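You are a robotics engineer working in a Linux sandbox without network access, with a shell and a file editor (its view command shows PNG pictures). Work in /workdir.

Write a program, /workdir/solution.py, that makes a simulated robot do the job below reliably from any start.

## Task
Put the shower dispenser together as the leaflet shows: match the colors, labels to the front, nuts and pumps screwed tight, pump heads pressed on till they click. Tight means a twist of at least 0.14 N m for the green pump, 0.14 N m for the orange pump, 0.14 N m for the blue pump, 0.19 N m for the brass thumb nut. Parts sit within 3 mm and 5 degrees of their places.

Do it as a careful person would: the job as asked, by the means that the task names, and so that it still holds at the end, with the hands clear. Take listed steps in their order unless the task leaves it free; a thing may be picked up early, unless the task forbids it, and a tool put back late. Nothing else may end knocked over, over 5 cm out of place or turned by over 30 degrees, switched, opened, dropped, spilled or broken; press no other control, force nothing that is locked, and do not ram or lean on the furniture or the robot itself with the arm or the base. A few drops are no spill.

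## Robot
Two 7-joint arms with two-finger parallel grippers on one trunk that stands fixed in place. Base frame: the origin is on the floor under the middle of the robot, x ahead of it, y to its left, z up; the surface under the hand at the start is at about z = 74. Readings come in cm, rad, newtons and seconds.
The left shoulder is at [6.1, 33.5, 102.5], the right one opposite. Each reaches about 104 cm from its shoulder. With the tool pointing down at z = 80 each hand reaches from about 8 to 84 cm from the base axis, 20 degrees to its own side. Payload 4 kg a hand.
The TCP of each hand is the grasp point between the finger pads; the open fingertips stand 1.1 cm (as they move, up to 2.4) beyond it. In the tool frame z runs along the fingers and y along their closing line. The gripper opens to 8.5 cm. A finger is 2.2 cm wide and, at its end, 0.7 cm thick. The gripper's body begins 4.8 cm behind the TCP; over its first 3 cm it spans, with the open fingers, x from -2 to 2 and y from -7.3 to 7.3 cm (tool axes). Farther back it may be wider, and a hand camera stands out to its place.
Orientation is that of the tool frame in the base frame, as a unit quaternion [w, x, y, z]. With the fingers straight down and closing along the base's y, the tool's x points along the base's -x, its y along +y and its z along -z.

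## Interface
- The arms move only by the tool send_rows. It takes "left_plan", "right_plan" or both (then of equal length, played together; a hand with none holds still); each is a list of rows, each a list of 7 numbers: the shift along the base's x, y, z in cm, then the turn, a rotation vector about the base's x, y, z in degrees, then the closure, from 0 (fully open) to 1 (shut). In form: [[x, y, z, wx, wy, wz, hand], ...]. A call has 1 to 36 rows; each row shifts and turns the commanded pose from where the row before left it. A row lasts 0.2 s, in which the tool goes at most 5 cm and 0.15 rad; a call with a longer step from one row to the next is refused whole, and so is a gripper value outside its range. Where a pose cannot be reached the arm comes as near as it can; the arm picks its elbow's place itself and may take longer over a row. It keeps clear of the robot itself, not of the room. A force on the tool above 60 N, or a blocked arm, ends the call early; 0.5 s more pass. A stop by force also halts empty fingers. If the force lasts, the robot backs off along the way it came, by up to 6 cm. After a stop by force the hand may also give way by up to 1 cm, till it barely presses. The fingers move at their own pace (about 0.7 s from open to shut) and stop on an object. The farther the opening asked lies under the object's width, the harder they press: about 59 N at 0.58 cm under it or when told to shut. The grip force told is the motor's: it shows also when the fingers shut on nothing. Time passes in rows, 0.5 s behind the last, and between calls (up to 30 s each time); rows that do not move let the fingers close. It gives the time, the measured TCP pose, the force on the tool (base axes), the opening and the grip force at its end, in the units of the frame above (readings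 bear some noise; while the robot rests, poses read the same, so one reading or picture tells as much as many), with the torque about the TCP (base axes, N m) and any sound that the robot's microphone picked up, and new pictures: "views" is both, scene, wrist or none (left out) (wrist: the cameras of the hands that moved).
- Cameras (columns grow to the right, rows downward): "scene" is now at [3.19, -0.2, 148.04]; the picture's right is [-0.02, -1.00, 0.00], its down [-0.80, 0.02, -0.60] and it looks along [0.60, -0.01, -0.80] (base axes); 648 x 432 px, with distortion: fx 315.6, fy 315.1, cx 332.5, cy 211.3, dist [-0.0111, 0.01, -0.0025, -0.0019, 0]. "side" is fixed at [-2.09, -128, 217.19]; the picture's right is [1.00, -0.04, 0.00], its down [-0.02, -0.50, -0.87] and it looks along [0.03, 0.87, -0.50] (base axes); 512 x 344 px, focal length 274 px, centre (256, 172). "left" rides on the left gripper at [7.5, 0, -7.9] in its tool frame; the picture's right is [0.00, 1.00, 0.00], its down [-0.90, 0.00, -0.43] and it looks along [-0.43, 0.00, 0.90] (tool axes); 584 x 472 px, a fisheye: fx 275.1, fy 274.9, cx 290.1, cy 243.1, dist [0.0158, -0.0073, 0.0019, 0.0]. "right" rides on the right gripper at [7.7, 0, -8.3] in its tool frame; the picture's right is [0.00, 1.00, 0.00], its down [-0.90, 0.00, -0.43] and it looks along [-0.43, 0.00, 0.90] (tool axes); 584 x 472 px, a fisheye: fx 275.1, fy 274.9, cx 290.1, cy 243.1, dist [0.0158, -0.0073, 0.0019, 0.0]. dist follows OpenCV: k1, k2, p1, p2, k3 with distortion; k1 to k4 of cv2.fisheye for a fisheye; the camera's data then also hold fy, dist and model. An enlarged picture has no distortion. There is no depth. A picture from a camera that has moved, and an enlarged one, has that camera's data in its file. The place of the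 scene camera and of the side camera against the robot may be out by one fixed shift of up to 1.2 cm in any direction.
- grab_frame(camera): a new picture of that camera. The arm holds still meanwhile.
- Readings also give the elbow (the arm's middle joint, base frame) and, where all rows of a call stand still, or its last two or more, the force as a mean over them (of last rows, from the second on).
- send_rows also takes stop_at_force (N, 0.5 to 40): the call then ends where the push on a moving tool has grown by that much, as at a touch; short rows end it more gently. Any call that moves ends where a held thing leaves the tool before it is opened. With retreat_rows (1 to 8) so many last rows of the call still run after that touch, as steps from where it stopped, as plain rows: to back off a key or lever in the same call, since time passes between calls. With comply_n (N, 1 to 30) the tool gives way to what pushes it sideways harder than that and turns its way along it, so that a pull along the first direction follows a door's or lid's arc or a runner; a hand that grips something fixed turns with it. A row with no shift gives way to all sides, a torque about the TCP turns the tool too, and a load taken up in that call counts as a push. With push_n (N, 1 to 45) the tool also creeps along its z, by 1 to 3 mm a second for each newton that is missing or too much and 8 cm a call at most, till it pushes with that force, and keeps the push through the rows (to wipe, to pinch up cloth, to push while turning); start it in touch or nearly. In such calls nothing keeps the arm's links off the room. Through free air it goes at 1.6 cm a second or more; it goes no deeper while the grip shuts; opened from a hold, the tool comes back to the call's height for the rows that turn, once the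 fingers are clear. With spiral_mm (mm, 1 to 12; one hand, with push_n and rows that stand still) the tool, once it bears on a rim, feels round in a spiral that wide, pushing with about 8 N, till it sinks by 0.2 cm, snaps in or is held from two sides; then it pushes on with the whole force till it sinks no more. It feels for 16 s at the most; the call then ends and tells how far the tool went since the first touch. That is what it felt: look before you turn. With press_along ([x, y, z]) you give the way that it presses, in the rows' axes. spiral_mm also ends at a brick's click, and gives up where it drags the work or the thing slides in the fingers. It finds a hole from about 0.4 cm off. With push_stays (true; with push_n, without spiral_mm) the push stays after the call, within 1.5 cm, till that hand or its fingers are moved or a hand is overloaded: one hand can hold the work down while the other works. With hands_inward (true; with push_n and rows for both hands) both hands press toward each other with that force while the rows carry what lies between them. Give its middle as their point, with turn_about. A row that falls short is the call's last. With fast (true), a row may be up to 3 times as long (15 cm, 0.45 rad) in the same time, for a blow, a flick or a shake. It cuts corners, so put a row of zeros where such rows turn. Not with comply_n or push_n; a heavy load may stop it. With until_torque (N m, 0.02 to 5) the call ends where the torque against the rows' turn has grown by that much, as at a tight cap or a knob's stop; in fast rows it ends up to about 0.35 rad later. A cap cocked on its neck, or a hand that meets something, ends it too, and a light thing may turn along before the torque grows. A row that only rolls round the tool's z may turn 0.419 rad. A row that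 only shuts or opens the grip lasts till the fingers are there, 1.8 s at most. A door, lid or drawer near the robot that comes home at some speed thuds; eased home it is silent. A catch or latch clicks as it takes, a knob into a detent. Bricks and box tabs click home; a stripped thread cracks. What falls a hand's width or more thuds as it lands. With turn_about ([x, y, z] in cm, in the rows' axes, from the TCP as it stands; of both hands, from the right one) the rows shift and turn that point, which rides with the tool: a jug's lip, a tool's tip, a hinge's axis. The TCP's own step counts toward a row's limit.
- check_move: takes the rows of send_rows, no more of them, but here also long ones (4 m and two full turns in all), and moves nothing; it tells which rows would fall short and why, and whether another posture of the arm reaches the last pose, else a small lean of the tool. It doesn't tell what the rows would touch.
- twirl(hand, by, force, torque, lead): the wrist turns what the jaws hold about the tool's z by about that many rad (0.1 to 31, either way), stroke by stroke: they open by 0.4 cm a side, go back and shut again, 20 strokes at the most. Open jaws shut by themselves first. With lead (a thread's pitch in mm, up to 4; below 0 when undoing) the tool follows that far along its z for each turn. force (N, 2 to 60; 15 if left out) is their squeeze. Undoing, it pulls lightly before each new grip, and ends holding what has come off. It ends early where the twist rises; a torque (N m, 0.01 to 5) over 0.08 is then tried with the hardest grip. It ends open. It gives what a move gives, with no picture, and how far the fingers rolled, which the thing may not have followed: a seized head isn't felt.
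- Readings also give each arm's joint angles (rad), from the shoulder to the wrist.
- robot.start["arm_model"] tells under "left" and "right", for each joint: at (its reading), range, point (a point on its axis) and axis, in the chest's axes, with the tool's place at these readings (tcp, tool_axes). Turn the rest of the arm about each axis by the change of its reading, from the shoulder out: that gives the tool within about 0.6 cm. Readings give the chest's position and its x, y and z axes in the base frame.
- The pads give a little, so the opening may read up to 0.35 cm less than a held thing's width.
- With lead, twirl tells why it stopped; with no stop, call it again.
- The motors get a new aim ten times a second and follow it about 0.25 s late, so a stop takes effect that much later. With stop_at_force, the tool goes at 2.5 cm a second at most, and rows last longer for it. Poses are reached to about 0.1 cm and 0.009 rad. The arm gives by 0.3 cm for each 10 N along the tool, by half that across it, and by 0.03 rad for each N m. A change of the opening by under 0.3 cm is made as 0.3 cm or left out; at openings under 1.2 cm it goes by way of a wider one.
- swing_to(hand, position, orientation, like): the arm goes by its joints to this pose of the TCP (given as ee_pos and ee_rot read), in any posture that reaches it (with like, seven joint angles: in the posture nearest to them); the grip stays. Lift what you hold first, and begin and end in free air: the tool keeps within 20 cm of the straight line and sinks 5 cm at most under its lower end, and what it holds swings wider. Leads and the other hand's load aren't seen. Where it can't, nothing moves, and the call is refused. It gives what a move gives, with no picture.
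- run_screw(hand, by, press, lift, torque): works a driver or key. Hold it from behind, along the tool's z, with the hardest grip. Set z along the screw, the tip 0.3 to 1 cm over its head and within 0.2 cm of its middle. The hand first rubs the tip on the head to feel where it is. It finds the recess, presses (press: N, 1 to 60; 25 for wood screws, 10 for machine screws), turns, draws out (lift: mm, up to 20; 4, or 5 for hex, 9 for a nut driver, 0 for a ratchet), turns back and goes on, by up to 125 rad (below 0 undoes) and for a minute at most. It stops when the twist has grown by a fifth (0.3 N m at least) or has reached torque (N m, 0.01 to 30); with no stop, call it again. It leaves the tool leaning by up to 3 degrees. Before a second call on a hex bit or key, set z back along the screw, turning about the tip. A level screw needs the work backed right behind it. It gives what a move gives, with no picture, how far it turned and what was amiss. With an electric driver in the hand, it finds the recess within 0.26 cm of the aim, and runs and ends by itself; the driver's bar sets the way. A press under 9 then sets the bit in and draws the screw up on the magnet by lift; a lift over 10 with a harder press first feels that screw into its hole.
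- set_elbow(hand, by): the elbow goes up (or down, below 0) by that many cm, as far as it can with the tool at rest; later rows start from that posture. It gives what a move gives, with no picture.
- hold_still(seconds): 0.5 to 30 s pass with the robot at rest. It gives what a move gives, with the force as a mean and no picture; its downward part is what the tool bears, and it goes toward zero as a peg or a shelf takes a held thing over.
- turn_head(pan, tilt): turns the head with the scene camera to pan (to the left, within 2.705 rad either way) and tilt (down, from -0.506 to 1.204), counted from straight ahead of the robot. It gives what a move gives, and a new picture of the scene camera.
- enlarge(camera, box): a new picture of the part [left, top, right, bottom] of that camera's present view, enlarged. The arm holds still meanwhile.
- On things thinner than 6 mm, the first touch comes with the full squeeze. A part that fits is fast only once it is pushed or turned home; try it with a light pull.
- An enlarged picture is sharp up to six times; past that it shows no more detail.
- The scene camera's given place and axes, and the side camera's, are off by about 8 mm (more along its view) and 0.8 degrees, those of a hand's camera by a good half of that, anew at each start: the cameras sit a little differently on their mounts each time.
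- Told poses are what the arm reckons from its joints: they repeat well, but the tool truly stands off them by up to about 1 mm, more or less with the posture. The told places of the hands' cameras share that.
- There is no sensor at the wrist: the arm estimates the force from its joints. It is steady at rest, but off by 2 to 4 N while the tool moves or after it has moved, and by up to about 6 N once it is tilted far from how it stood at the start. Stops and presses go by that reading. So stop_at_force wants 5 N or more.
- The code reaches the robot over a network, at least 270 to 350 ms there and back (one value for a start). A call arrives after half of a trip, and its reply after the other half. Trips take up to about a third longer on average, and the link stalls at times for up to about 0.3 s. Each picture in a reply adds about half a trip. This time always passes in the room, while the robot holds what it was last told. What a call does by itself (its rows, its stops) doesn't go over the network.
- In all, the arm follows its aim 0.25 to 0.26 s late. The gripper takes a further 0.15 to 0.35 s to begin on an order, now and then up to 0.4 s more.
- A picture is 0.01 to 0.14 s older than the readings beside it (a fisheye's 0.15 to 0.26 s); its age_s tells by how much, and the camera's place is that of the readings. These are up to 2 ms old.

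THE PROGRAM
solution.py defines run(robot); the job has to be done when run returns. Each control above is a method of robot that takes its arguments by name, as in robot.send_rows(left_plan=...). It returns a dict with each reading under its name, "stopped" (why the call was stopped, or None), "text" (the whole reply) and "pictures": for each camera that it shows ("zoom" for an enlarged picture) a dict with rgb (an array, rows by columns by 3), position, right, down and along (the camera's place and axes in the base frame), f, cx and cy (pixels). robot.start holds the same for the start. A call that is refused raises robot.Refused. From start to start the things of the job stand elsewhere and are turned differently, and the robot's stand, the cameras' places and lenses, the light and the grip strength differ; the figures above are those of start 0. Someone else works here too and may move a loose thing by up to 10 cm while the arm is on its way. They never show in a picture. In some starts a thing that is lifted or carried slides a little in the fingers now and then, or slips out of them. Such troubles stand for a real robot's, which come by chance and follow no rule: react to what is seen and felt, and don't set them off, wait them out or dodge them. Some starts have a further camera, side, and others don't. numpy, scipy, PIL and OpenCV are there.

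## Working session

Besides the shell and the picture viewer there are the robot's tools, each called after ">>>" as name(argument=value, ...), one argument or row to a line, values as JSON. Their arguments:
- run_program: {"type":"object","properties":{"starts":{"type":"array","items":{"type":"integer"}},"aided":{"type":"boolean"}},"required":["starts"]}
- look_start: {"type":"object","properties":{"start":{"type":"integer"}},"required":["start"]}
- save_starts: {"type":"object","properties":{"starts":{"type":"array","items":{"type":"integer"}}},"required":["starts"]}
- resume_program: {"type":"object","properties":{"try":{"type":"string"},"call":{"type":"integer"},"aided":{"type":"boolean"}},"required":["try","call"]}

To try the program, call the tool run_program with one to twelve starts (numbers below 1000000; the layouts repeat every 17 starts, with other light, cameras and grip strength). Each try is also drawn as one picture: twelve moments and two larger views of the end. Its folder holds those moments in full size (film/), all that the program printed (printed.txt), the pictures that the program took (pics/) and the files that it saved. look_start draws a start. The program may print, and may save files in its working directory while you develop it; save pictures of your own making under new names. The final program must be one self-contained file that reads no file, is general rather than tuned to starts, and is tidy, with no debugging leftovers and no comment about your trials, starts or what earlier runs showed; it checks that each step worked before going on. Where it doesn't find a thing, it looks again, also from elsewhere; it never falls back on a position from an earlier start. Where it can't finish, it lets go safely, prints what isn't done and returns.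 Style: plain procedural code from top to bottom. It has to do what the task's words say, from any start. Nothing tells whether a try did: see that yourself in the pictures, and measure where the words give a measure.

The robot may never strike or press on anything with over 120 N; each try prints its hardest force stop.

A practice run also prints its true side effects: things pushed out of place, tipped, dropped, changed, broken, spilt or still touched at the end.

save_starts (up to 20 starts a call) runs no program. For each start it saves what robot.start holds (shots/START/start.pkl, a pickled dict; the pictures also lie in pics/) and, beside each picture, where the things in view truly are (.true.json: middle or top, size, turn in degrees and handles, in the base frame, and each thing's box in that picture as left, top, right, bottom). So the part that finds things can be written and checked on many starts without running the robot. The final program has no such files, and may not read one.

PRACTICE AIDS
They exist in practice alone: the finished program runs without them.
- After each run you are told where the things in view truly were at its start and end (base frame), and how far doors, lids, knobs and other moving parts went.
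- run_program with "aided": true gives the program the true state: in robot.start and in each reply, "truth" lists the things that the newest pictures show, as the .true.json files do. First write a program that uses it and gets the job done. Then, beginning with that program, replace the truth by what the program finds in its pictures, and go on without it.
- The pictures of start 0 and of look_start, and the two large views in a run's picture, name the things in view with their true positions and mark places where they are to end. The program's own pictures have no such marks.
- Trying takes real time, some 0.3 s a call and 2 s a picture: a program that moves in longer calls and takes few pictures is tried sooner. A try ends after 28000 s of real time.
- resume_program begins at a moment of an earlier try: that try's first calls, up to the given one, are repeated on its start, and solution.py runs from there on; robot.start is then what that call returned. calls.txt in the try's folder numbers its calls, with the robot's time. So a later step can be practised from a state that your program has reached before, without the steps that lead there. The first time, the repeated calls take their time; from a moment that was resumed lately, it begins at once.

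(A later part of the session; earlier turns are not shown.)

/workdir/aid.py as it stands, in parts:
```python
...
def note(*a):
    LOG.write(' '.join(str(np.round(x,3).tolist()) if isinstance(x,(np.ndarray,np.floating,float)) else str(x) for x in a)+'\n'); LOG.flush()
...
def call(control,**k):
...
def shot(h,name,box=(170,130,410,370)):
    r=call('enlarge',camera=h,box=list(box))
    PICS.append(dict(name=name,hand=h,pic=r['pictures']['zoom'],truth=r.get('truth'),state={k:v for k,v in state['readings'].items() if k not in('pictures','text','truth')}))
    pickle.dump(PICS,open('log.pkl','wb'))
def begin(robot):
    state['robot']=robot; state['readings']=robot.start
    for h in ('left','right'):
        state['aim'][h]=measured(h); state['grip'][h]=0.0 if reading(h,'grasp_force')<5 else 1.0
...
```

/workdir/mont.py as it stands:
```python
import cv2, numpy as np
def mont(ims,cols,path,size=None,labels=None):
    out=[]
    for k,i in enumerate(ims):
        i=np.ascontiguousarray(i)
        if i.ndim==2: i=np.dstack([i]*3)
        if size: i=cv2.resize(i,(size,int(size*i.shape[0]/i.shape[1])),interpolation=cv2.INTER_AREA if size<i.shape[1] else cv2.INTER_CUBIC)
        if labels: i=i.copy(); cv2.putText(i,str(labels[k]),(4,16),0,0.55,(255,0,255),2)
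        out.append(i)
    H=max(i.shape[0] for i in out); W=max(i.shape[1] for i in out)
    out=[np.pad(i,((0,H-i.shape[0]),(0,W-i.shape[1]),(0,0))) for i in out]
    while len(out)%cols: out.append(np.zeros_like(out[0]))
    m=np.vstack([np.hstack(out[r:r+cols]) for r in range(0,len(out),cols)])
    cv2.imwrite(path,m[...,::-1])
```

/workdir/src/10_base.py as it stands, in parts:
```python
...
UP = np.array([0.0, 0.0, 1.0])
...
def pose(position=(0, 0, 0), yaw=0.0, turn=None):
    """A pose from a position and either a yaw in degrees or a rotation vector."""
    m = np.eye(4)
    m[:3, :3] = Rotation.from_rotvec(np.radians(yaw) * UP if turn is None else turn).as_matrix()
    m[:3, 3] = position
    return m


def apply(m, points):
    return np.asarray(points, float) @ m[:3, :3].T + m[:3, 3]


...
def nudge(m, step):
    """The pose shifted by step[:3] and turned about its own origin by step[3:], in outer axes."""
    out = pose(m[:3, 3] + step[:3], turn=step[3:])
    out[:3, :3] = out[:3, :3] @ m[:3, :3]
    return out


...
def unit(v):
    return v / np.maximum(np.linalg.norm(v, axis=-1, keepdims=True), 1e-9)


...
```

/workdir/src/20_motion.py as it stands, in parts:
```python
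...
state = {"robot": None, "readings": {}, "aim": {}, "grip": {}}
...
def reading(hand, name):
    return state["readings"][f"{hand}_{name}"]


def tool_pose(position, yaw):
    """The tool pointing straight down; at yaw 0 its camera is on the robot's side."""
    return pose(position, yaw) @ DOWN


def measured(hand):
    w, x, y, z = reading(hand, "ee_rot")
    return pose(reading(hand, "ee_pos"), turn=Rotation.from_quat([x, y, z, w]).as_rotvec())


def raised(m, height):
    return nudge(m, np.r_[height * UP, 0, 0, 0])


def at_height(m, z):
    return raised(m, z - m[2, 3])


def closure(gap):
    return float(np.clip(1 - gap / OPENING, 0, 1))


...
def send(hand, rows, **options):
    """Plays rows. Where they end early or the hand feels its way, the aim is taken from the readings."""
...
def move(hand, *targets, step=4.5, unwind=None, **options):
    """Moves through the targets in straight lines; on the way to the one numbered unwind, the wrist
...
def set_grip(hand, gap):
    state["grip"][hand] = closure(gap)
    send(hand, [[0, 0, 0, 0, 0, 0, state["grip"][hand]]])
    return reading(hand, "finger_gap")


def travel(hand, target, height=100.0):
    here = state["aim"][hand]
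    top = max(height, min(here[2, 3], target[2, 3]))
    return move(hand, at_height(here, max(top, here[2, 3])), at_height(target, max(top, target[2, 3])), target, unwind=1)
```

View /workdir/pics/A.png

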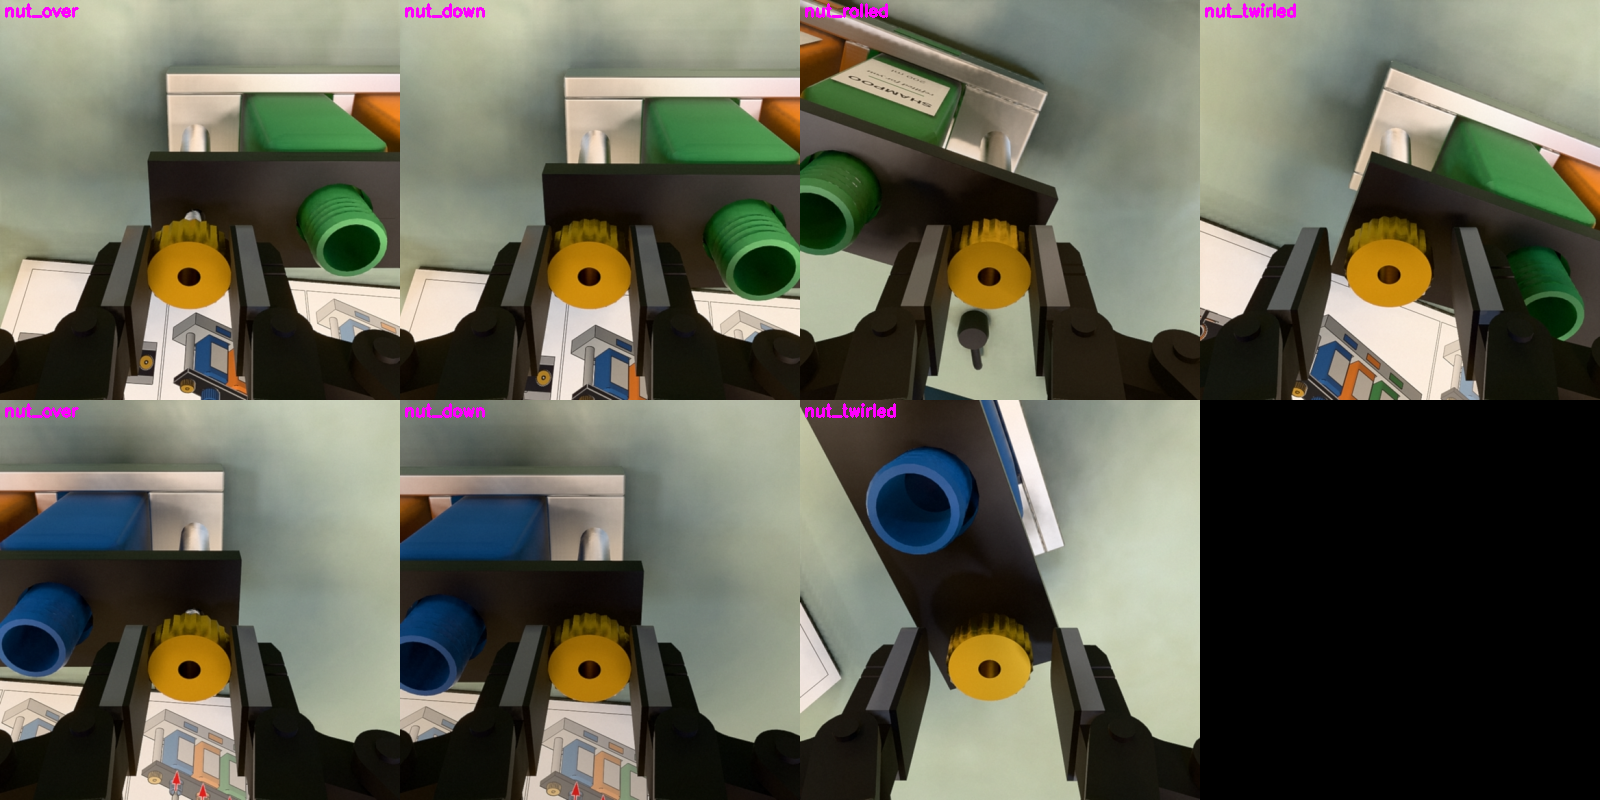

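```bash
cd /workdir && grep -v '^left\|^chest\|^head\|^right' runs/007_start0/texts.txt | cut -c1-400; cat runs/007_start0/printed.txt | head; ls runs/007_start0; python3 -c "
import pickle
L=pickle.load(open('runs/007_start0/log.pkl','rb'))
for l in L: print(l['name'],[(t['centre'],t['yaw'],t['foot_top_z'],{k:v for k,v in t.items() if k not in ('name','centre','size','yaw','foot_top_z')}) for t in l['truth'] if 'nut' in t['name'] and t['centre'][2]>80]); 
print(L[-1]['state'])
"
```

```text
time: 146.9
fingers rolled: 6.283
strokes: 3
=====
time: 237.6
fingers rolled: 17.628
strokes: 6
=====
calls.txt
film
film.png
log.pkl
log.txt
pics
printed.txt
solution.py
texts.txt
nut_over [([58.9, -7.2, 88.6], 3.0, [87.9, 89.4], {'tilt': 0})]
nut_down [([58.9, -7.2, 87.4], 3.0, [86.7, 88.2], {'tilt': 0})]
nut_rolled [([58.9, -7.2, 87.4], -156.0, [86.6, 88.2], {'tilt': 0})]
nut_twirled [([58.9, -7.2, 87.3], -156.0, [86.6, 88.1], {'tilt': 0})]
nut_over [([58.9, -7.2, 87.3], -156.0, [86.6, 88.1], {'tilt': 0}), ([57.6, 15.2, 88.3], -43.0, [87.6, 89.1], {'tilt': 0})]
nut_down [([58.9, -7.2, 87.3], -156.0, [86.6, 88.1], {'tilt': 0}), ([57.6, 15.2, 87.4], -43.0, [86.7, 88.2], {'tilt': 0})]
nut_twirled [([58.9, -7.2, 87.3], -156.0, [86.6, 88.1], {'tilt': 0}), ([57.6, 15.2, 87.2], 30.0, [86.4, 87.9], {'tilt': 0})]
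{'stopped': None, 'time': 237.6, 'left_ee_pos': [44.97, 38.0, 107.96], 'left_ee_rot': [0.0, -0.706, 0.708, 0.0], 'left_ft_force': [-0.3, 1.4, -0.4], 'left_mean force': [-0.29, 1.42, -0.35], 'left_torque': [-0.18, -0.16, 0.07], 'left_finger_gap': 5.99, 'left_grasp_force': 0.1, 'left_joint angles': [-0.291, 0.206, -0.202, 1.522, 0.042, 1.417, 1.66], 'left_elbow': [13.99, 35.98, 143.7], 'right_ee_pos': [57.58, 15.14, 89.4], 'right_ee_rot': [0.0, -0.596, 0.803, 0.003], 'right_ft_force': [-0.1, 4.2, 0.2], 'right_mean force': [-0.1, 4.02, 0.2], 'right_torque': [-0.65, -0.11, -0.06], 'right_finger_gap': 3.83, 'right_grasp_force': 0.1, 'right_joint angles': [0.763, 1.196, 0.126, 0.293, -0.124, 1.653, -2.592], 'right_elbow': [34.71, -6.29, 117.81], 'chest position': [0.01, 0.02, 102.46], 'chest axes': [[1.0, 0.0, 0.0], [0.0, 1.0, 0.0], [0.0, 0.0, 1.0]], 'head pan, tilt': [-0.023, 0.922], 'fingers rolled': 17.628, 'strokes': 6}
```

```bash
cd /workdir && tail -3 runs/007_start0/calls.txt && cat >> src/20_motion.py <<'EOF'


def shoulder(hand):
    return np.add(state["robot"].start["chest position"], state["robot"].start["arm_model"][hand]["point"][1])


def slack(hand, m):
    """How much farther than to this pose the arm could stretch, in cm."""
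    model = state["robot"].start["arm_model"][hand]
    upper, fore, palm = np.linalg.norm(np.diff([*model["point"][1:6:2], model["tcp"]], axis=0), axis=1)
    return upper + fore - np.linalg.norm(m[:3, 3] - palm * m[:3, 2] - shoulder(hand))


def leaned(hand, m, pivot=0.0, margin=1.5):
    """The pose, leaned about a point this far beyond the TCP as much as the arm needs to reach it."""
    centre = apply(m, pivot * UP)
    axis = unit(np.cross(m[:3, 3] - shoulder(hand), UP))
    for angle in np.radians(np.arange(0, 45, 0.5)):
        out = pose(centre, turn=angle * axis) @ pose(-centre) @ m
        if slack(hand, out) >= margin:
            break
    return out
EOF
cat > t3.py <<'EOF'

def roll(h,angle,**k):
    n=int(np.ceil(abs(angle)/23)); return send(h,[[0,0,0,0,0,-angle/n,state['grip'][h]]]*n,**k)
def tell(*names):
    note([ (t['name'][:9],t['centre'],t['yaw'],t['tilt'],t['foot_top_z']) for t in PICS[-1]['truth'] if t['name'].endswith(names)])
def find(name):
    return [t for t in PICS[-1]['truth'] if t['name'].endswith(name)]
def tw(h,lead,torque,n=3,by=31):
    for i in range(n):
        r=call('twirl',hand=h,by=by,force=15,torque=torque,lead=lead)
        state['aim'][h]=measured(h); state['grip'][h]=closure(reading(h,'finger_gap'))
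        shot(h,'twirled'); tell('holder','nut','pump')
        if r['stopped'] or len([k for k in r if not k.startswith(('left','right','chest','head','stopped','text','time','pictures','truth'))])>2: break
def curve(h,steps):
    t=nudge(state['aim'][h],np.r_[0,0,0,0,0,np.radians(100-(np.degrees(reading(h,'joint angles')[6])*(1 if h=='right' else -1)))])
    roll(h,(np.degrees(reading(h,'joint angles')[6])*(1 if h=='right' else -1))-100); roll(h,10)
    set_grip(h,0)
    for a in steps:
        r=send(h,[[0,0,0,0,0,-a/2,1]]*2+[[0,0,0,0,0,0,1]]*2)
        if r['stopped'] or any('sound' in k for k in r): break
    set_grip(h,4.2); shot(h,'curved'); tell('holder','nut','pump')
def run(robot):
    begin(robot)
    h='right'
    move(h,raised(state['aim'][h],0)@pose((0,0,0)),tool_pose((56,10,95),73)); travel(h,tool_pose((58.85,-7.2,89.15),-20),95)
    # own strokes
    set_grip(h,2.3); g0,g1=closure(2.3),closure(3.3)
    for i in range(3):
        send(h,[[0,0,-0.007,0,0,-23,g0]]*12+[[0,0,0,0,0,0,g1]]*4+[[0,0,0,0,0,23,g1]]*12+[[0,0,0,0,0,0,g0]]*4)
    shot(h,'strokes'); tell('nut','holder')
    tw(h,1.0,0.25)
    move(h,raised(state['aim'][h],6)); state['grip'][h]=closure(4.6)
    travel(h,tool_pose((67.9,-37.6,92),-92),98)
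    h='left'; state['grip'][h]=closure(3.6)
    travel(h,tool_pose((57.6,15.2,93),90)); move(h,tool_pose((57.6,15.2,89.1),90),step=1.5)
    tw(h,1.0,0.25)
    curve(h,[3,3,3,3,3,3,5,5,10,10,20])
    move(h,raised(state['aim'][h],8)); shot(h,'after',(130,30,450,350)); ho=find('holder')[0]; H=pose((*ho['centre'][:2],74),ho['yaw'])
    travel(h,tool_pose((45,38,108),90))
    h='right'
    for k,xy in enumerate([(67.9,-37.6),(68.2,-27.2),(68.0,-32.4)]):
        state['grip'][h]=closure(4.6)
        G=tool_pose((*xy,86.7),-92); P=tool_pose(apply(H,(6.2*(k-1),0,14+2.7)),-10)
        travel(h,raised(G,5),97); move(h,G,step=2); set_grip(h,0); move(h,raised(G,9),step=3)
        A=leaned(h,raised(P,8.6),10.5)
        move(h,at_height(G,100),A,unwind=1); shot(h,'pump_over',(130,130,450,450))
        move(h,leaned(h,raised(P,6),8),leaned(h,raised(P,3),5),raised(P,0.5),step=1.5)
        move(h,raised(state['aim'][h],-2.6),step=0.5,stop_at_force=6); shot(h,'pump_down'); tell('pump')
        if k==0: tw(h,3.0,0.2,1,6.283)
        tw(h,3.0,0.2)
        if k==0: curve(h,[3,3,3,3,3,3,5,5,10,10,20])
        move(h,leaned(h,raised(state['aim'][h],6)))
        ho=find('holder')[0]; H=pose((*ho['centre'][:2],74),ho['yaw'])
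EOF
cat src/10_base.py src/20_motion.py aid.py t3.py > solution.py
```

```text
89 237.6 s twirl
90 238.0 s enlarge
91 240.1 s send_rows
```

>>> resume_program(
  try="runs/007_start0",
  call=91,
  aided=true,
)

```text
start 0: the program ran to its end; ended at 876 s after 94 calls; force stops 0; side effects: none; picture: runs/008_start0/film.png
truly, at the start (base frame, cm): dispenser holder middle [58.2, 4.0, 80.6], turned 93.0 degrees; green shampoo bottle middle [48.0, -1.1, 80.6], turned 38.0 degrees; orange conditioner bottle middle [57.6, 27.9, 80.6], turned 136.0 degrees; blue body wash bottle middle [68.0, 29.8, 80.6], turned 103.0 degrees; lock bar middle [44.9, 27.4, 74.4], turned 113.0 degrees; green pump middle [67.9, -37.6, 82.1], turned -92.0 degrees; pump head middle [42.9, -12.4, 74.9], turned -62.0 degrees; orange pump middle [68.2, -27.2, 82.1], turned -92.0 degrees; pump head middle [47.3, -30.3, 74.9], turned -86.0 degrees; blue pump middle [68.0, -32.4, 82.1], turned -92.0 degrees; pump head middle [47.4, -36.0, 74.9], turned -86.0 degrees; brass thumb nut middle [49.0, -13.2, 74.7], turned -20.0 degrees; brass thumb nut middle [41.6, -20.5, 74.7], turned -107.0 degrees; shower dispenser leaflet middle [80.2, 1.2, 87.3], turned -92.0 degrees; pump drying stand middle [68.0, -32.4, 79.0], turned -92.0 degrees
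truly, at the end (base frame, cm): dispenser holder middle [58.2, 4.0, 80.6], turned 93.0 degrees; green shampoo bottle middle [58.5, -2.2, 81.4], turned 91.0 degrees; orange conditioner bottle middle [58.2, 4.0, 81.4], turned 95.0 degrees; blue body wash bottle middle [57.9, 10.2, 81.4], turned 95.0 degrees; lock bar middle [58.1, 3.9, 85.6], turned 93.0 degrees; green pump middle [58.5, -2.2, 84.5], turned -12.0 degrees; pump head middle [42.9, -12.4, 74.9], turned -62.0 degrees; orange pump middle [58.2, 4.0, 84.5], turned 62.0 degrees; pump head middle [47.3, -30.3, 74.9], turned -86.0 degrees; blue pump middle [57.9, 10.2, 84.5], turned -8.0 degrees; pump head middle [47.4, -36.0, 74.9], turned -86.0 degrees; brass thumb nut middle [58.7, -7.2, 86.8], turned -8.0 degrees; brass thumb nut middle [57.6, 15.2, 86.8], turned -60.0 degrees; shower dispenser leaflet middle [80.2, 1.2, 87.3], turned -92.0 degrees
```

```bash
cd /workdir; cat runs/008_start0/log.txt | sed 's/send_rows //; s/; the commanded pose.*//; s/stopped in row/row/' | cut -c1-420; python3 -c "
import pickle
from mont import mont
L=pickle.load(open('runs/008_start0/log.pkl','rb'))
mont([l['pic']['rgb'] for l in L],5,'pics/A.png',320,[l['name'] for l in L])
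"
```

```text
1 r {'n': 2, 'sum': [-1.39, -5.05, 1.52, -0.55, 0.16, -0.17]} t 242.3 real 6 p [55.98, 9.94, 94.99] yaw 73.17 lean 0.16 F [0.4, 0.7, 1.0] T [-0.15, -0.04, -0.16] gap 8.51 0.0 j7 -2.532  
2 r {'n': 36, 'sum': [2.85, -17.2, -5.85, 0.0, -0.0, 267.0]} t 250.4 real 24 p [58.82, -7.37, 89.21] yaw -20.04 lean 0.23 F [0.9, 2.4, -0.1] T [-0.26, 0.12, -0.09] gap 8.51 0.1 j7 1.95  
3 r {'n': 1, 'sum': [0.0, 0.0, 0.0, 0.0, 0.0, 0.0]} t 252.8 real 15 p [58.81, -7.17, 89.31] yaw -20.04 lean 0.49 F [3.5, 4.4, -0.3] T [-0.14, 0.23, -0.17] gap 2.56 15.9 j7 1.946  
4 r {'n': 32, 'sum': [0.0, 0.0, -0.08, 0.0, 0.0, 0.0]} t 265.1 real 64 p [58.86, -7.21, 89.04] yaw -19.92 lean 0.57 F [3.0, 4.6, 2.7] T [-0.31, 0.13, -0.05] gap 2.59 20.9 j7 1.829  
5 r {'n': 32, 'sum': [0.0, 0.0, -0.08, 0.0, 0.0, 0.0]} t 276.5 real 56 p [58.87, -7.22, 88.89] yaw -19.92 lean 0.36 F [3.7, 4.9, 0.5] T [-0.26, 0.01, -0.26] gap 2.56 16.3 j7 1.829  
6 r {'n': 32, 'sum': [0.0, 0.0, -0.08, 0.0, 0.0, 0.0]} t 288.3 real 63 p [58.81, -7.18, 88.86] yaw -20.17 lean 0.34 F [-0.4, 5.6, 1.5] T [-0.34, -0.04, -0.16] gap 2.56 21.2 j7 1.812  
[('dispenser', [58.2, 4.0, 80.6], 93.0, 0, [74.0, 87.2]), ('brass thu', [58.8, -7.2, 87.1], 100.0, 0, [86.3, 87.8]), ('brass thu', [57.6, 15.2, 87.2], 30.0, 0, [86.4, 87.9])]
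8 twirl r {'hand': 'right', 'by': 31, 'force': 15, 'torque': 0.25, 'lead': 1.0} t 349.3 real 330 p [58.78, -7.2, 88.7] yaw 117.58 lean 0.32 F [0.3, 2.2, 2.1] T [-0.41, 0.23, -0.14] gap 3.89 0.1 j7 -1.48 STOP the twist at the wrist rose to the torque asked for
      {'fingers rolled': 14.155, 'strokes': 6}
[('dispenser', [58.2, 4.0, 80.6], 93.0, 0, [74.0, 87.2]), ('green pum', [67.9, -37.6, 82.1], -92.0, 0, [76.2, 88.1]), ('orange pu', [68.2, -27.2, 82.1], -92.0, 0, [76.2, 88.1]), ('blue pump', [68.0, -32.4, 82.1], -92.0, 0, [76.2, 88.1]), ('brass thu', [58.8, -7.2, 86.8], -8.0, 0, [86.1, 87.6]), ('brass thu', [57.6, 15.2, 87.2], 30.0, 0, [86.4, 87.9])]
10 r {'n': 2, 'sum': [0.0, 0.0, 6.0, 0.0, 0.0, 0.0]} t 351.1 real 4 p [58.86, -7.22, 94.74] yaw 117.58 lean 0.26 F [-2.0, 1.4, 0.0] T [-0.32, -0.26, -0.24] gap 3.89 0.0 j7 -1.485  
11 r {'n': 22, 'sum': [9.12, -30.4, -2.7, 0.24, -0.0, 150.42]} t 356.4 real 15 p [67.91, -37.63, 91.97] yaw -91.94 lean 0.11 F [0.3, 2.2, 0.1] T [-0.25, -0.07, -0.04] gap 4.55 0.1 j7 1.442  
12 l {'n': 9, 'sum': [12.63, -22.8, -14.96, 0.0, -0.0, 0.16]} t 359.9 real 10 p [57.55, 15.28, 92.97] yaw 89.84 lean 0.0 F [-1.2, 1.7, -0.9] T [-0.32, -0.31, -0.06] gap 3.6 0.0 j7 1.115  
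13 l {'n': 3, 'sum': [0.0, 0.0, -3.9, 0.0, 0.0, 0.0]} t 361.3 real 4 p [57.51, 15.27, 89.1] yaw 89.84 lean 0.0 F [-0.7, -0.2, -0.8] T [0.05, -0.11, -0.15] gap 3.6 0.1 j7 1.103  
14 twirl l {'hand': 'left', 'by': 31, 'force': 15, 'torque': 0.25, 'lead': 1.0} t 424.1 real 276 p [57.57, 15.13, 88.92] yaw -29.91 lean 0.99 F [-0.9, -0.2, -0.8] T [0.11, -0.16, -0.01] gap 3.83 0.0 j7 2.859  
      {'fingers rolled': 14.661, 'strokes': 6}
[('dispenser', [58.2, 4.0, 80.6], 93.0, 0, [74.0, 87.2]), ('green pum', [67.9, -37.6, 82.1], -92.0, 0, [76.2, 88.1]), ('orange pu', [68.2, -27.2, 82.1], -92.0, 0, [76.2, 88.1]), ('blue pump', [68.0, -32.4, 82.1], -92.0, 0, [76.2, 88.1]), ('brass thu', [58.8, -7.2, 86.8], -8.0, 0, [86.1, 87.6]), ('brass thu', [57.6, 15.2, 86.9], -92.0, 0, [86.2, 87.7])]
16 twirl l {'hand': 'left', 'by': 31, 'force': 15, 'torque': 0.25, 'lead': 1.0} t 465.1 real 213 p [57.6, 15.1, 88.82] yaw 75.46 lean 0.8 F [-0.9, 1.9, 0.0] T [-0.18, -0.2, -0.14] gap 3.89 0.0 j7 1.257 STOP the twist at the wrist rose to the torque asked for
      {'fingers rolled': 5.166, 'strokes': 4}
[('dispenser', [58.2, 4.0, 80.6], 93.0, 0, [74.0, 87.2]), ('green pum', [67.9, -37.6, 82.1], -92.0, 0, [76.2, 88.1]), ('orange pu', [68.2, -27.2, 82.1], -92.0, 0, [76.2, 88.1]), ('blue pump', [68.0, -32.4, 82.1], -92.0, 0, [76.2, 88.1]), ('brass thu', [58.8, -7.2, 86.8], -8.0, 0, [86.1, 87.6]), ('brass thu', [57.6, 15.2, 86.8], -54.0, 0, [86.1, 87.6])]
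18 l {'n': 8, 'sum': [0.0, 0.0, 0.0, 0.0, 0.0, 172.02]} t 469.0 real 12 p [57.55, 15.13, 88.94] yaw -112.43 lean 0.81 F [0.1, 1.5, -0.4] T [-0.19, -0.08, -0.13] gap 3.89 0.1 j7 -0.927  
19 l {'n': 1, 'sum': [0.0, 0.0, 0.0, 0.0, 0.0, -10.0]} t 470.0 real 4 p [57.57, 15.14, 88.77] yaw -122.61 lean 0.7 F [-0.8, 1.3, -0.1] T [-0.14, -0.15, -0.16] gap 3.89 0.1 j7 -0.773  
20 l {'n': 1, 'sum': [0.0, 0.0, 0.0, 0.0, 0.0, 0.0]} t 471.7 real 9 p [57.58, 15.1, 88.8] yaw -122.61 lean 0.69 F [-0.8, 1.5, -0.2] T [-0.23, -0.45, -0.22] gap 2.52 58.0 j7 -0.773  
21 l {'n': 4, 'sum': [0.0, 0.0, 0.0, 0.0, 0.0, -3.0]} t 473.3 real 14 p [57.58, 15.11, 88.8] yaw -124.97 lean 0.69 F [-0.4, 1.4, -0.1] T [-0.23, -0.24, 0.0] gap 2.48 58.3 j7 -0.735  
22 l {'n': 4, 'sum': [0.0, 0.0, 0.0, 0.0, 0.0, -3.0]} t 474.9 real 13 p [57.58, 15.1, 88.8] yaw -127.64 lean 0.81 F [-2.3, 1.7, -0.1] T [-0.35, -0.47, 0.34] gap 2.48 58.8 j7 -0.698  
23 l {'n': 4, 'sum': [0.0, 0.0, 0.0, 0.0, 0.0, -3.0]} t 476.6 real 13 p [57.59, 15.12, 88.79] yaw -130.31 lean 0.7 F [0.6, 1.6, -0.4] T [-0.3, 0.09, 0.15] gap 2.48 58.7 j7 -0.656  
24 l {'n': 4, 'sum': [0.0, 0.0, 0.0, 0.0, 0.0, -3.0]} t 478.2 real 13 p [57.6, 15.13, 88.79] yaw -133.59 lean 0.81 F [-0.9, 0.0, -0.5] T [0.13, -0.05, 0.43] gap 2.52 58.5 j7 -0.606  
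25 l {'n': 4, 'sum': [0.0, 0.0, 0.0, 0.0, 0.0, -3.0]} t 479.9 real 12 p [57.6, 15.13, 88.79] yaw -136.31 lean 0.7 F [-0.2, 0.2, -0.6] T [0.0, 0.07, 0.32] gap 2.52 58.6 j7 -0.565  
26 l {'n': 4, 'sum': [0.0, 0.0, 0.0, 0.0, 0.0, -3.0]} t 481.5 real 11 p [57.61, 15.14, 88.78] yaw -139.61 lean 0.7 F [0.6, 1.2, -0.1] T [-0.29, 0.04, 0.27] gap 2.56 58.2 j7 -0.515  
27 l {'n': 4, 'sum': [0.0, 0.0, 0.0, 0.0, 0.0, -5.0]} t 483.2 real 11 p [57.61, 15.15, 88.8] yaw -144.83 lean 0.72 F [-0.2, -0.4, -0.6] T [-0.15, -0.12, 0.16] gap 2.56 58.9 j7 -0.438  
28 l {'n': 4, 'sum': [0.0, 0.0, 0.0, 0.0, 0.0, -5.0]} t 484.8 real 9 p [57.62, 15.15, 88.79] yaw -149.87 lean 0.58 F [-0.3, 0.6, 0.5] T [-0.13, -0.27, 0.26] gap 2.59 59.0 j7 -0.349  
29 l {'n': 4, 'sum': [0.0, 0.0, 0.0, 0.0, 0.0, -10.0]} t 486.4 real 10 p [57.53, 15.11, 88.78] yaw -160.55 lean 0.98 F [-3.5, 0.7, 1.3] T [-0.01, -0.26, 0.03] gap 2.56 58.6 j7 -0.192  
30 l {'n': 4, 'sum': [0.0, 0.0, 0.0, 0.0, 0.0, -10.0]} t 488.1 real 14 p [57.58, 15.13, 88.78] yaw -169.79 lean 0.83 F [-1.4, 1.8, -0.4] T [-0.17, -0.37, 0.16] gap 2.48 58.8 j7 -0.052  
31 l {'n': 4, 'sum': [0.0, 0.0, 0.0, 0.0, 0.0, -20.0]} t 489.7 real 12 p [57.53, 15.13, 88.77] yaw 169.67 lean 1.02 F [-3.6, 1.5, -0.4] T [-0.05, -0.22, 0.06] gap 2.59 58.3 j7 0.265  
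32 l {'n': 1, 'sum': [0.0, 0.0, 0.0, 0.0, 0.0, 0.0]} t 491.2 real 9 p [57.59, 15.12, 88.83] yaw 169.56 lean 0.67 F [-0.1, 1.4, -1.2] T [-0.1, -0.03, -0.09] gap 4.25 0.0 j7 0.269  
[('dispenser', [58.2, 4.0, 80.6], 93.0, 0, [74.0, 87.2]), ('green pum', [67.9, -37.6, 82.1], -92.0, 0, [76.2, 88.1]), ('orange pu', [68.2, -27.2, 82.1], -92.0, 0, [76.2, 88.1]), ('blue pump', [68.0, -32.4, 82.1], -92.0, 0, [76.2, 88.1]), ('brass thu', [58.8, -7.2, 86.8], -8.0, 0, [86.1, 87.6]), ('brass thu', [57.6, 15.2, 86.8], -60.0, 0, [86.1, 87.6])]
34 l {'n': 2, 'sum': [0.0, 0.0, 8.0, 0.0, 0.0, 0.0]} t 492.9 real 4 p [57.54, 15.1, 96.89] yaw 169.56 lean 0.73 F [-1.3, 1.3, -1.5] T [-0.14, -0.19, -0.12] gap 4.25 0.1 j7 0.202  
36 l {'n': 11, 'sum': [-12.6, 22.9, 11.18, -0.74, -0.03, -79.48]} t 496.5 real 10 p [44.95, 38.02, 108.06] yaw 89.84 lean 0.32 F [-1.0, 1.0, -0.6] T [-0.2, -0.19, -0.01] gap 4.25 0.2 j7 1.852  
37 r {'n': 4, 'sum': [0.0, 0.0, -0.3, 0.0, 0.0, 0.0]} t 498.1 real 4 p [67.96, -37.62, 91.71] yaw -91.94 lean 0.11 F [-0.6, 1.6, 1.3] T [-0.25, -0.1, -0.01] gap 4.55 0.0 j7 1.442  
38 r {'n': 3, 'sum': [0.0, 0.0, -5.0, -0.0, -0.0, 0.0]} t 499.6 real 4 p [67.95, -37.64, 86.72] yaw -91.94 lean 0.11 F [0.4, 1.6, 0.3] T [-0.43, 0.14, -0.16] gap 4.55 0.1 j7 1.426  
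39 r {'n': 1, 'sum': [0.0, 0.0, 0.0, 0.0, 0.0, 0.0]} t 501.7 real 9 p [67.92, -37.61, 86.71] yaw -91.94 lean 0.11 F [0.3, 1.9, 0.0] T [-0.46, 0.12, -0.16] gap 3.2 58.7 j7 1.426  
40 r {'n': 3, 'sum': [0.0, 0.0, 9.0, 0.0, 0.0, 0.0]} t 503.1 real 7 p [67.94, -37.54, 95.71] yaw -91.94 lean 0.11 F [0.5, 2.3, -0.7] T [-0.58, 0.09, -0.01] gap 3.2 58.6 j7 1.459  
41 r {'n': 12, 'sum': [-9.38, 35.41, 3.6, 0.0, 0.0, 82.0]} t 506.5 real 14 p [58.57, -2.12, 99.28] yaw -10.21 lean 0.0 F [-0.2, 2.4, -0.3] T [-0.35, -0.13, -0.02] gap 3.2 58.4 j7 2.192  
43 r {'n': 6, 'sum': [0.0, 0.0, -8.1, 0.0, -0.0, 0.0]} t 509.1 real 10 p [58.58, -2.2, 91.2] yaw -10.33 lean 0.11 F [0.5, 2.0, 2.1] T [-0.28, 0.08, -0.05] gap 3.2 58.4 j7 2.131  
44 r {'stop_at_force': 6, 'n': 6, 'sum': [0.0, 0.0, -2.6, 0.0, 0.0, 0.0]} t 510.9 real 11 p [58.59, -2.15, 90.02] yaw -10.33 lean 0.11 F [0.0, 2.6, 3.0] T [-0.53, 0.1, 0.03] gap 3.2 58.1 j7 2.126 STOP row 5 (right hand): the force on the tool changed by as much as was asked
[('green pum', [58.6, -2.2, 85.5], -10.0, 0, [79.5, 91.4]), ('orange pu', [68.2, -27.2, 82.1], -92.0, 0, [76.2, 88.1]), ('blue pump', [68.0, -32.4, 82.1], -92.0, 0, [76.2, 88.1])]
46 twirl r {'hand': 'right', 'by': 6.283, 'force': 15, 'torque': 0.2, 'lead': 3.0} t 534.8 real 144 p [58.51, -2.23, 89.78] yaw 169.79 lean 0.41 F [0.5, 1.4, 0.8] T [-0.18, 0.14, -0.06] gap 4.75 0.0 j7 -0.686  
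      {'fingers rolled': 6.283, 'strokes': 3}
[('dispenser', [58.2, 4.0, 80.6], 93.0, 0, [74.0, 87.2]), ('green pum', [58.5, -2.2, 85.2], -10.0, 0, [79.2, 91.1]), ('orange pu', [68.2, -27.2, 82.1], -92.0, 0, [76.2, 88.1]), ('blue pump', [68.0, -32.4, 82.1], -92.0, 0, [76.2, 88.1]), ('brass thu', [58.8, -7.2, 86.8], -8.0, 0, [86.1, 87.6]), ('brass thu', [57.6, 15.2, 86.8], -60.0, 0, [86.1, 87.6])]
48 twirl r {'hand': 'right', 'by': 31, 'force': 15, 'torque': 0.2, 'lead': 3.0} t 606.2 real 362 p [58.45, -2.24, 89.42] yaw 170.13 lean 1.08 F [0.6, 1.8, -0.1] T [-0.37, 0.01, -0.07] gap 4.75 0.0 j7 -0.67 STOP the twist at the wrist rose to the torque asked for
      {'fingers rolled': 12.095, 'strokes': 7}
[('dispenser', [58.2, 4.0, 80.6], 93.0, 0, [74.0, 87.2]), ('green pum', [58.6, -2.2, 84.5], -8.0, 0, [78.6, 90.5]), ('orange pu', [68.2, -27.2, 82.1], -92.0, 0, [76.2, 88.1]), ('blue pump', [68.0, -32.4, 82.1], -92.0, 0, [76.2, 88.1]), ('brass thu', [58.8, -7.2, 86.8], -8.0, 0, [86.1, 87.6]), ('brass thu', [57.6, 15.2, 86.8], -60.0, 0, [86.1, 87.6])]
50 r {'n': 7, 'sum': [0.0, 0.0, 0.0, 0.0, 0.0, 138.39]} t 609.6 real 8 p [58.41, -2.17, 89.4] yaw -51.44 lean 0.98 F [-0.6, 1.2, 1.2] T [-0.28, -0.19, 0.0] gap 4.75 0.1 j7 1.267  
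51 r {'n': 1, 'sum': [0.0, 0.0, 0.0, 0.0, 0.0, -10.0]} t 610.6 real 3 p [58.41, -2.22, 89.39] yaw -62.01 lean 1.2 F [0.9, 2.4, 3.0] T [-0.4, -0.01, -0.05] gap 4.75 0.1 j7 1.1  
52 r {'n': 1, 'sum': [0.0, 0.0, 0.0, 0.0, 0.0, 0.0]} t 612.2 real 7 p [58.43, -2.22, 89.42] yaw -61.85 lean 1.09 F [0.7, 2.6, 3.1] T [-0.42, -0.03, -0.05] gap 3.2 58.6 j7 1.101  
53 r {'n': 4, 'sum': [0.0, 0.0, 0.0, 0.0, 0.0, -3.0]} t 613.9 real 11 p [58.43, -2.24, 89.43] yaw -64.52 lean 0.94 F [-0.1, 3.1, 2.3] T [-0.38, -0.12, 0.04] gap 3.2 58.8 j7 1.061  
54 r {'n': 4, 'sum': [0.0, 0.0, 0.0, 0.0, 0.0, -3.0]} t 615.5 real 13 p [58.44, -2.2, 89.43] yaw -66.17 lean 0.8 F [0.8, 3.0, 1.5] T [-0.28, -0.11, 0.81] gap 3.2 58.9 j7 1.035  
55 r {'n': 4, 'sum': [0.0, 0.0, 0.0, 0.0, 0.0, -3.0]} t 617.2 real 12 p [58.47, -2.22, 89.43] yaw -69.38 lean 0.87 F [2.1, 3.0, 1.7] T [-0.44, 0.04, 0.67] gap 3.2 58.4 j7 0.983  
56 r {'n': 4, 'sum': [0.0, 0.0, 0.0, 0.0, 0.0, -3.0]} t 618.8 real 12 p [58.47, -2.23, 89.43] yaw -72.43 lean 0.58 F [0.1, 3.7, 1.5] T [-0.05, -0.12, 0.46] gap 3.2 58.9 j7 0.937  
57 r {'n': 4, 'sum': [0.0, 0.0, 0.0, 0.0, 0.0, -3.0]} t 620.4 real 13 p [58.48, -2.2, 89.43] yaw -75.78 lean 0.8 F [1.5, 4.0, 1.0] T [-0.4, 0.08, 0.36] gap 3.2 58.4 j7 0.885  
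58 r {'n': 4, 'sum': [0.0, 0.0, 0.0, 0.0, 0.0, -3.0]} t 622.1 real 14 p [58.48, -2.26, 89.42] yaw -79.13 lean 0.83 F [0.4, 4.9, 0.5] T [-0.26, -0.06, 0.23] gap 3.17 58.3 j7 0.833  
59 r {'n': 4, 'sum': [0.0, 0.0, 0.0, 0.0, 0.0, -5.0]} t 623.7 real 15 p [58.48, -2.22, 89.43] yaw -84.09 lean 0.8 F [1.1, 3.4, 3.7] T [-0.41, -0.04, 0.01] gap 3.11 58.8 j7 0.754  
60 r {'n': 4, 'sum': [0.0, 0.0, 0.0, 0.0, 0.0, -5.0]} t 625.4 real 15 p [58.46, -2.22, 89.43] yaw -88.06 lean 0.62 F [1.7, 3.9, 1.3] T [-0.21, 0.04, 0.66] gap 3.11 58.0 j7 0.689  
61 r {'n': 4, 'sum': [0.0, 0.0, 0.0, 0.0, 0.0, -10.0]} t 627.0 real 15 p [58.49, -2.27, 89.41] yaw -98.44 lean 0.98 F [-0.9, 2.5, 0.7] T [-0.39, -0.33, 0.61] gap 3.2 58.9 j7 0.525  
62 r {'n': 4, 'sum': [0.0, 0.0, 0.0, 0.0, 0.0, -10.0]} t 628.7 real 14 p [58.46, -2.23, 89.4] yaw -109.12 lean 0.83 F [-0.2, 2.0, 2.8] T [-0.3, -0.05, 0.28] gap 3.17 58.8 j7 0.354  
63 r {'n': 4, 'sum': [0.0, 0.0, 0.0, 0.0, 0.0, -20.0]} t 631.0 real 20 p [58.43, -2.27, 89.4] yaw -128.56 lean 1.13 F [0.3, 2.1, 0.8] T [-0.31, -0.03, 0.5] gap 3.2 58.7 j7 0.042  
64 r {'n': 1, 'sum': [0.0, 0.0, 0.0, 0.0, 0.0, 0.0]} t 633.2 real 12 p [58.44, -2.27, 89.4] yaw -129.59 lean 1.02 F [-0.1, 1.5, 0.8] T [-0.24, 0.08, -0.15] gap 4.16 0.0 j7 0.026  
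[('dispenser', [58.2, 4.0, 80.6], 93.0, 0, [74.0, 87.2]), ('green pum', [58.5, -2.2, 84.5], -12.0, 0, [78.6, 90.5]), ('orange pu', [68.2, -27.2, 82.1], -92.0, 0, [76.2, 88.1]), ('blue pump', [68.0, -32.4, 82.1], -92.0, 0, [76.2, 88.1]), ('brass thu', [58.7, -7.2, 86.8], -8.0, 0, [86.1, 87.6]), ('brass thu', [57.6, 15.2, 86.8], -61.0, 0, [86.1, 87.6])]
66 r {'n': 2, 'sum': [0.0, 0.0, 6.0, 0.0, 0.0, 0.0]} t 635.2 real 4 p [58.43, -2.19, 95.45] yaw -129.59 lean 1.02 F [1.3, 3.0, 1.2] T [-0.45, 0.11, 0.01] gap 4.16 0.0 j7 0.066  
67 r {'n': 9, 'sum': [9.75, -24.96, -3.72, 0.3, -1.02, 37.48]} t 637.8 real 6 p [68.16, -27.2, 91.69] yaw -92.27 lean 0.23 F [-0.4, 2.9, 1.4] T [-0.37, -0.04, -0.1] gap 4.55 0.0 j7 1.096  
68 r {'n': 3, 'sum': [0.0, 0.0, -5.0, 0.0, 0.0, -0.0]} t 639.2 real 5 p [68.19, -27.24, 86.63] yaw -92.43 lean 0.26 F [-0.8, 1.3, 2.9] T [-0.18, -0.15, -0.28] gap 4.55 0.1 j7 1.058  
69 r {'n': 1, 'sum': [0.0, 0.0, 0.0, 0.0, 0.0, 0.0]} t 641.2 real 8 p [68.19, -27.24, 86.67] yaw -92.43 lean 0.23 F [-0.8, 1.1, 2.7] T [-0.16, -0.15, -0.28] gap 3.2 58.8 j7 1.058  
70 r {'n': 3, 'sum': [0.0, 0.0, 9.0, 0.0, -0.0, 0.0]} t 642.8 real 7 p [68.17, -27.16, 95.7] yaw -92.27 lean 0.34 F [-0.2, 2.4, 0.1] T [-0.45, -0.09, -0.1] gap 3.2 58.6 j7 1.126  
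71 r {'n': 12, 'sum': [-10.0, 31.2, 3.6, 0.0, 0.0, 82.0]} t 646.2 real 16 p [58.15, 4.05, 99.3] yaw -10.33 lean 0.23 F [-0.3, 2.3, 0.8] T [-0.35, -0.02, -0.12] gap 3.2 59.1 j7 2.054  
73 r {'n': 6, 'sum': [0.0, 0.0, -8.1, 0.0, 0.0, 0.0]} t 648.8 real 9 p [58.12, 3.93, 91.18] yaw -10.44 lean 0.11 F [0.8, 3.6, 1.1] T [-0.54, -0.02, -0.08] gap 3.2 58.5 j7 1.962  
74 r {'stop_at_force': 6, 'n': 6, 'sum': [0.0, 0.0, -2.6, 0.0, 0.0, 0.0]} t 650.4 real 10 p [58.12, 4.09, 90.61] yaw -10.44 lean 0.23 F [0.0, 1.9, 2.6] T [-0.3, -0.03, -0.09] gap 3.2 59.0 j7 1.958 STOP row 4 (right hand): the force on the tool changed by as much as was asked
[('green pum', [58.5, -2.2, 84.5], -12.0, 0, [78.6, 90.5]), ('orange pu', [58.1, 4.1, 86.1], -10.0, 0, [80.2, 92.1]), ('blue pump', [68.0, -32.4, 82.1], -92.0, 0, [76.2, 88.1])]
76 twirl r {'hand': 'right', 'by': 31, 'force': 15, 'torque': 0.2, 'lead': 3.0} t 718.0 real 312 p [58.19, 3.99, 89.92] yaw 59.59 lean 0.41 F [-0.4, 2.4, 1.0] T [-0.33, 0.0, 0.0] gap 4.75 0.1 j7 -2.55  
      {'fingers rolled': 17.628, 'strokes': 6}
[('dispenser', [58.2, 4.0, 80.6], 93.0, 0, [74.0, 87.2]), ('green pum', [58.5, -2.2, 84.5], -12.0, 0, [78.6, 90.5]), ('orange pu', [58.2, 4.0, 84.9], 61.0, 0, [78.9, 90.8]), ('blue pump', [68.0, -32.4, 82.1], -92.0, 0, [76.2, 88.1]), ('brass thu', [58.7, -7.2, 86.8], -8.0, 0, [86.1, 87.6]), ('brass thu', [57.6, 15.2, 86.8], -61.0, 0, [86.1, 87.6])]
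78 twirl r {'hand': 'right', 'by': 31, 'force': 15, 'torque': 0.2, 'lead': 3.0} t 760.7 real 238 p [58.17, 4.01, 89.71] yaw 120.92 lean 0.83 F [-1.2, 2.8, 0.8] T [-0.56, -0.2, 0.08] gap 4.75 0.0 j7 -1.562 STOP the twist at the wrist rose to the torque asked for
      {'fingers rolled': 5.969, 'strokes': 4}
[('dispenser', [58.2, 4.0, 80.6], 93.0, 0, [74.0, 87.2]), ('green pum', [58.5, -2.2, 84.5], -12.0, 0, [78.6, 90.5]), ('orange pu', [58.2, 4.0, 84.5], 62.0, 0, [78.6, 90.5]), ('blue pump', [68.0, -32.4, 82.1], -92.0, 0, [76.2, 88.1]), ('brass thu', [58.7, -7.2, 86.8], -8.0, 0, [86.1, 87.6]), ('brass thu', [57.6, 15.2, 86.8], -61.0, 0, [86.1, 87.6])]
80 r {'n': 2, 'sum': [0.0, 0.0, 6.0, 0.0, 0.0, 0.0]} t 762.5 real 4 p [58.18, 3.97, 95.75] yaw 120.92 lean 0.83 F [-1.1, 2.2, 2.1] T [-0.45, -0.19, -0.04] gap 4.75 0.0 j7 -1.573  
81 r {'n': 22, 'sum': [9.83, -36.41, -4.01, -0.61, -0.11, 147.08]} t 767.7 real 13 p [68.1, -32.47, 91.69] yaw -92.11 lean 0.11 F [-0.1, 2.1, 2.3] T [-0.52, -0.13, 0.02] gap 4.75 0.1 j7 1.391  
82 r {'n': 3, 'sum': [0.0, 0.0, -5.0, 0.0, -0.0, 0.0]} t 769.2 real 4 p [68.14, -32.49, 86.73] yaw -92.19 lean 0.11 F [0.1, 1.3, 3.0] T [-0.17, 0.02, 0.02] gap 4.75 0.1 j7 1.375  
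83 r {'n': 1, 'sum': [0.0, 0.0, 0.0, 0.0, 0.0, 0.0]} t 770.8 real 7 p [68.12, -32.47, 86.7] yaw -91.78 lean 0.11 F [1.4, 1.2, 2.0] T [-0.14, 0.18, -0.03] gap 3.2 58.6 j7 1.381  
84 r {'n': 3, 'sum': [0.0, 0.0, 9.0, 0.0, -0.0, 0.0]} t 772.3 real 8 p [68.02, -32.45, 95.67] yaw -91.7 lean 0.11 F [-0.4, 1.8, 0.9] T [-0.16, -0.13, -0.12] gap 3.2 58.9 j7 1.408  
85 r {'n': 12, 'sum': [-10.48, 42.3, 3.59, -0.04, -2.29, 82.0]} t 775.6 real 16 p [57.64, 9.9, 99.32] yaw -9.87 lean 2.59 F [-0.6, 0.1, -0.1] T [-0.01, -0.03, -0.06] gap 3.2 58.9 j7 2.147  
87 r {'n': 7, 'sum': [0.35, 0.29, -8.09, -1.6, 1.92, 0.0]} t 778.4 real 9 p [57.98, 10.13, 91.23] yaw -9.98 lean 0.41 F [-0.3, 2.0, 1.5] T [-0.49, -0.03, -0.02] gap 3.2 58.9 j7 2.119  
88 r {'stop_at_force': 6, 'n': 6, 'sum': [0.0, 0.0, -2.6, 0.0, 0.0, 0.0]} t 780.3 real 11 p [57.97, 10.16, 90.0] yaw -9.98 lean 0.26 F [-1.5, 1.3, 3.0] T [-0.36, -0.14, 0.1] gap 3.2 58.5 j7 2.114 STOP row 5 (right hand): the force on the tool changed by as much as was asked
[('green pum', [58.5, -2.2, 84.5], -12.0, 0, [78.6, 90.5]), ('orange pu', [58.2, 4.0, 84.5], 62.0, 0, [78.6, 90.5]), ('blue pump', [57.9, 10.2, 85.5], -10.0, 0, [79.5, 91.4])]
90 twirl r {'hand': 'right', 'by': 31, 'force': 15, 'torque': 0.2, 'lead': 3.0} t 848.0 real 355 p [57.79, 10.21, 89.32] yaw 60.41 lean 0.16 F [-0.6, 1.8, 3.4] T [-0.33, -0.1, -0.12] gap 4.75 0.1 j7 -2.662  
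      {'fingers rolled': 17.628, 'strokes': 6}
[('dispenser', [58.2, 4.0, 80.6], 93.0, 0, [74.0, 87.2]), ('green pum', [58.5, -2.2, 84.5], -12.0, 0, [78.6, 90.5]), ('orange pu', [58.2, 4.0, 84.5], 62.0, 0, [78.6, 90.5]), ('blue pump', [57.9, 10.2, 84.6], 61.0, 0, [78.7, 90.6]), ('brass thu', [58.7, -7.2, 86.8], -8.0, 0, [86.1, 87.6]), ('brass thu', [57.6, 15.2, 86.8], -60.0, 0, [86.1, 87.6])]
92 twirl r {'hand': 'right', 'by': 31, 'force': 15, 'torque': 0.2, 'lead': 3.0} t 873.6 real 144 p [57.87, 10.2, 89.27] yaw 159.02 lean 0.32 F [-0.5, 1.2, 2.7] T [-0.12, -0.1, -0.15] gap 4.81 0.1 j7 -1.03 STOP the twist at the wrist rose to the torque asked for
      {'fingers rolled': 1.274, 'strokes': 3}
[('dispenser', [58.2, 4.0, 80.6], 93.0, 0, [74.0, 87.2]), ('green pum', [58.5, -2.2, 84.5], -12.0, 0, [78.6, 90.5]), ('orange pu', [58.2, 4.0, 84.5], 62.0, 0, [78.6, 90.5]), ('blue pump', [57.9, 10.2, 84.5], -8.0, 0, [78.6, 90.5]), ('brass thu', [58.7, -7.2, 86.8], -8.0, 0, [86.1, 87.6]), ('brass thu', [57.6, 15.2, 86.8], -60.0, 0, [86.1, 87.6])]
94 r {'n': 2, 'sum': [0.0, 0.0, 6.0, 0.0, 0.0, 0.0]} t 875.4 real 5 p [57.88, 10.18, 95.35] yaw 159.02 lean 0.36 F [-0.1, 2.7, 1.7] T [-0.47, 0.1, -0.05] gap 4.81 0.0 j7 -1.037  
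```

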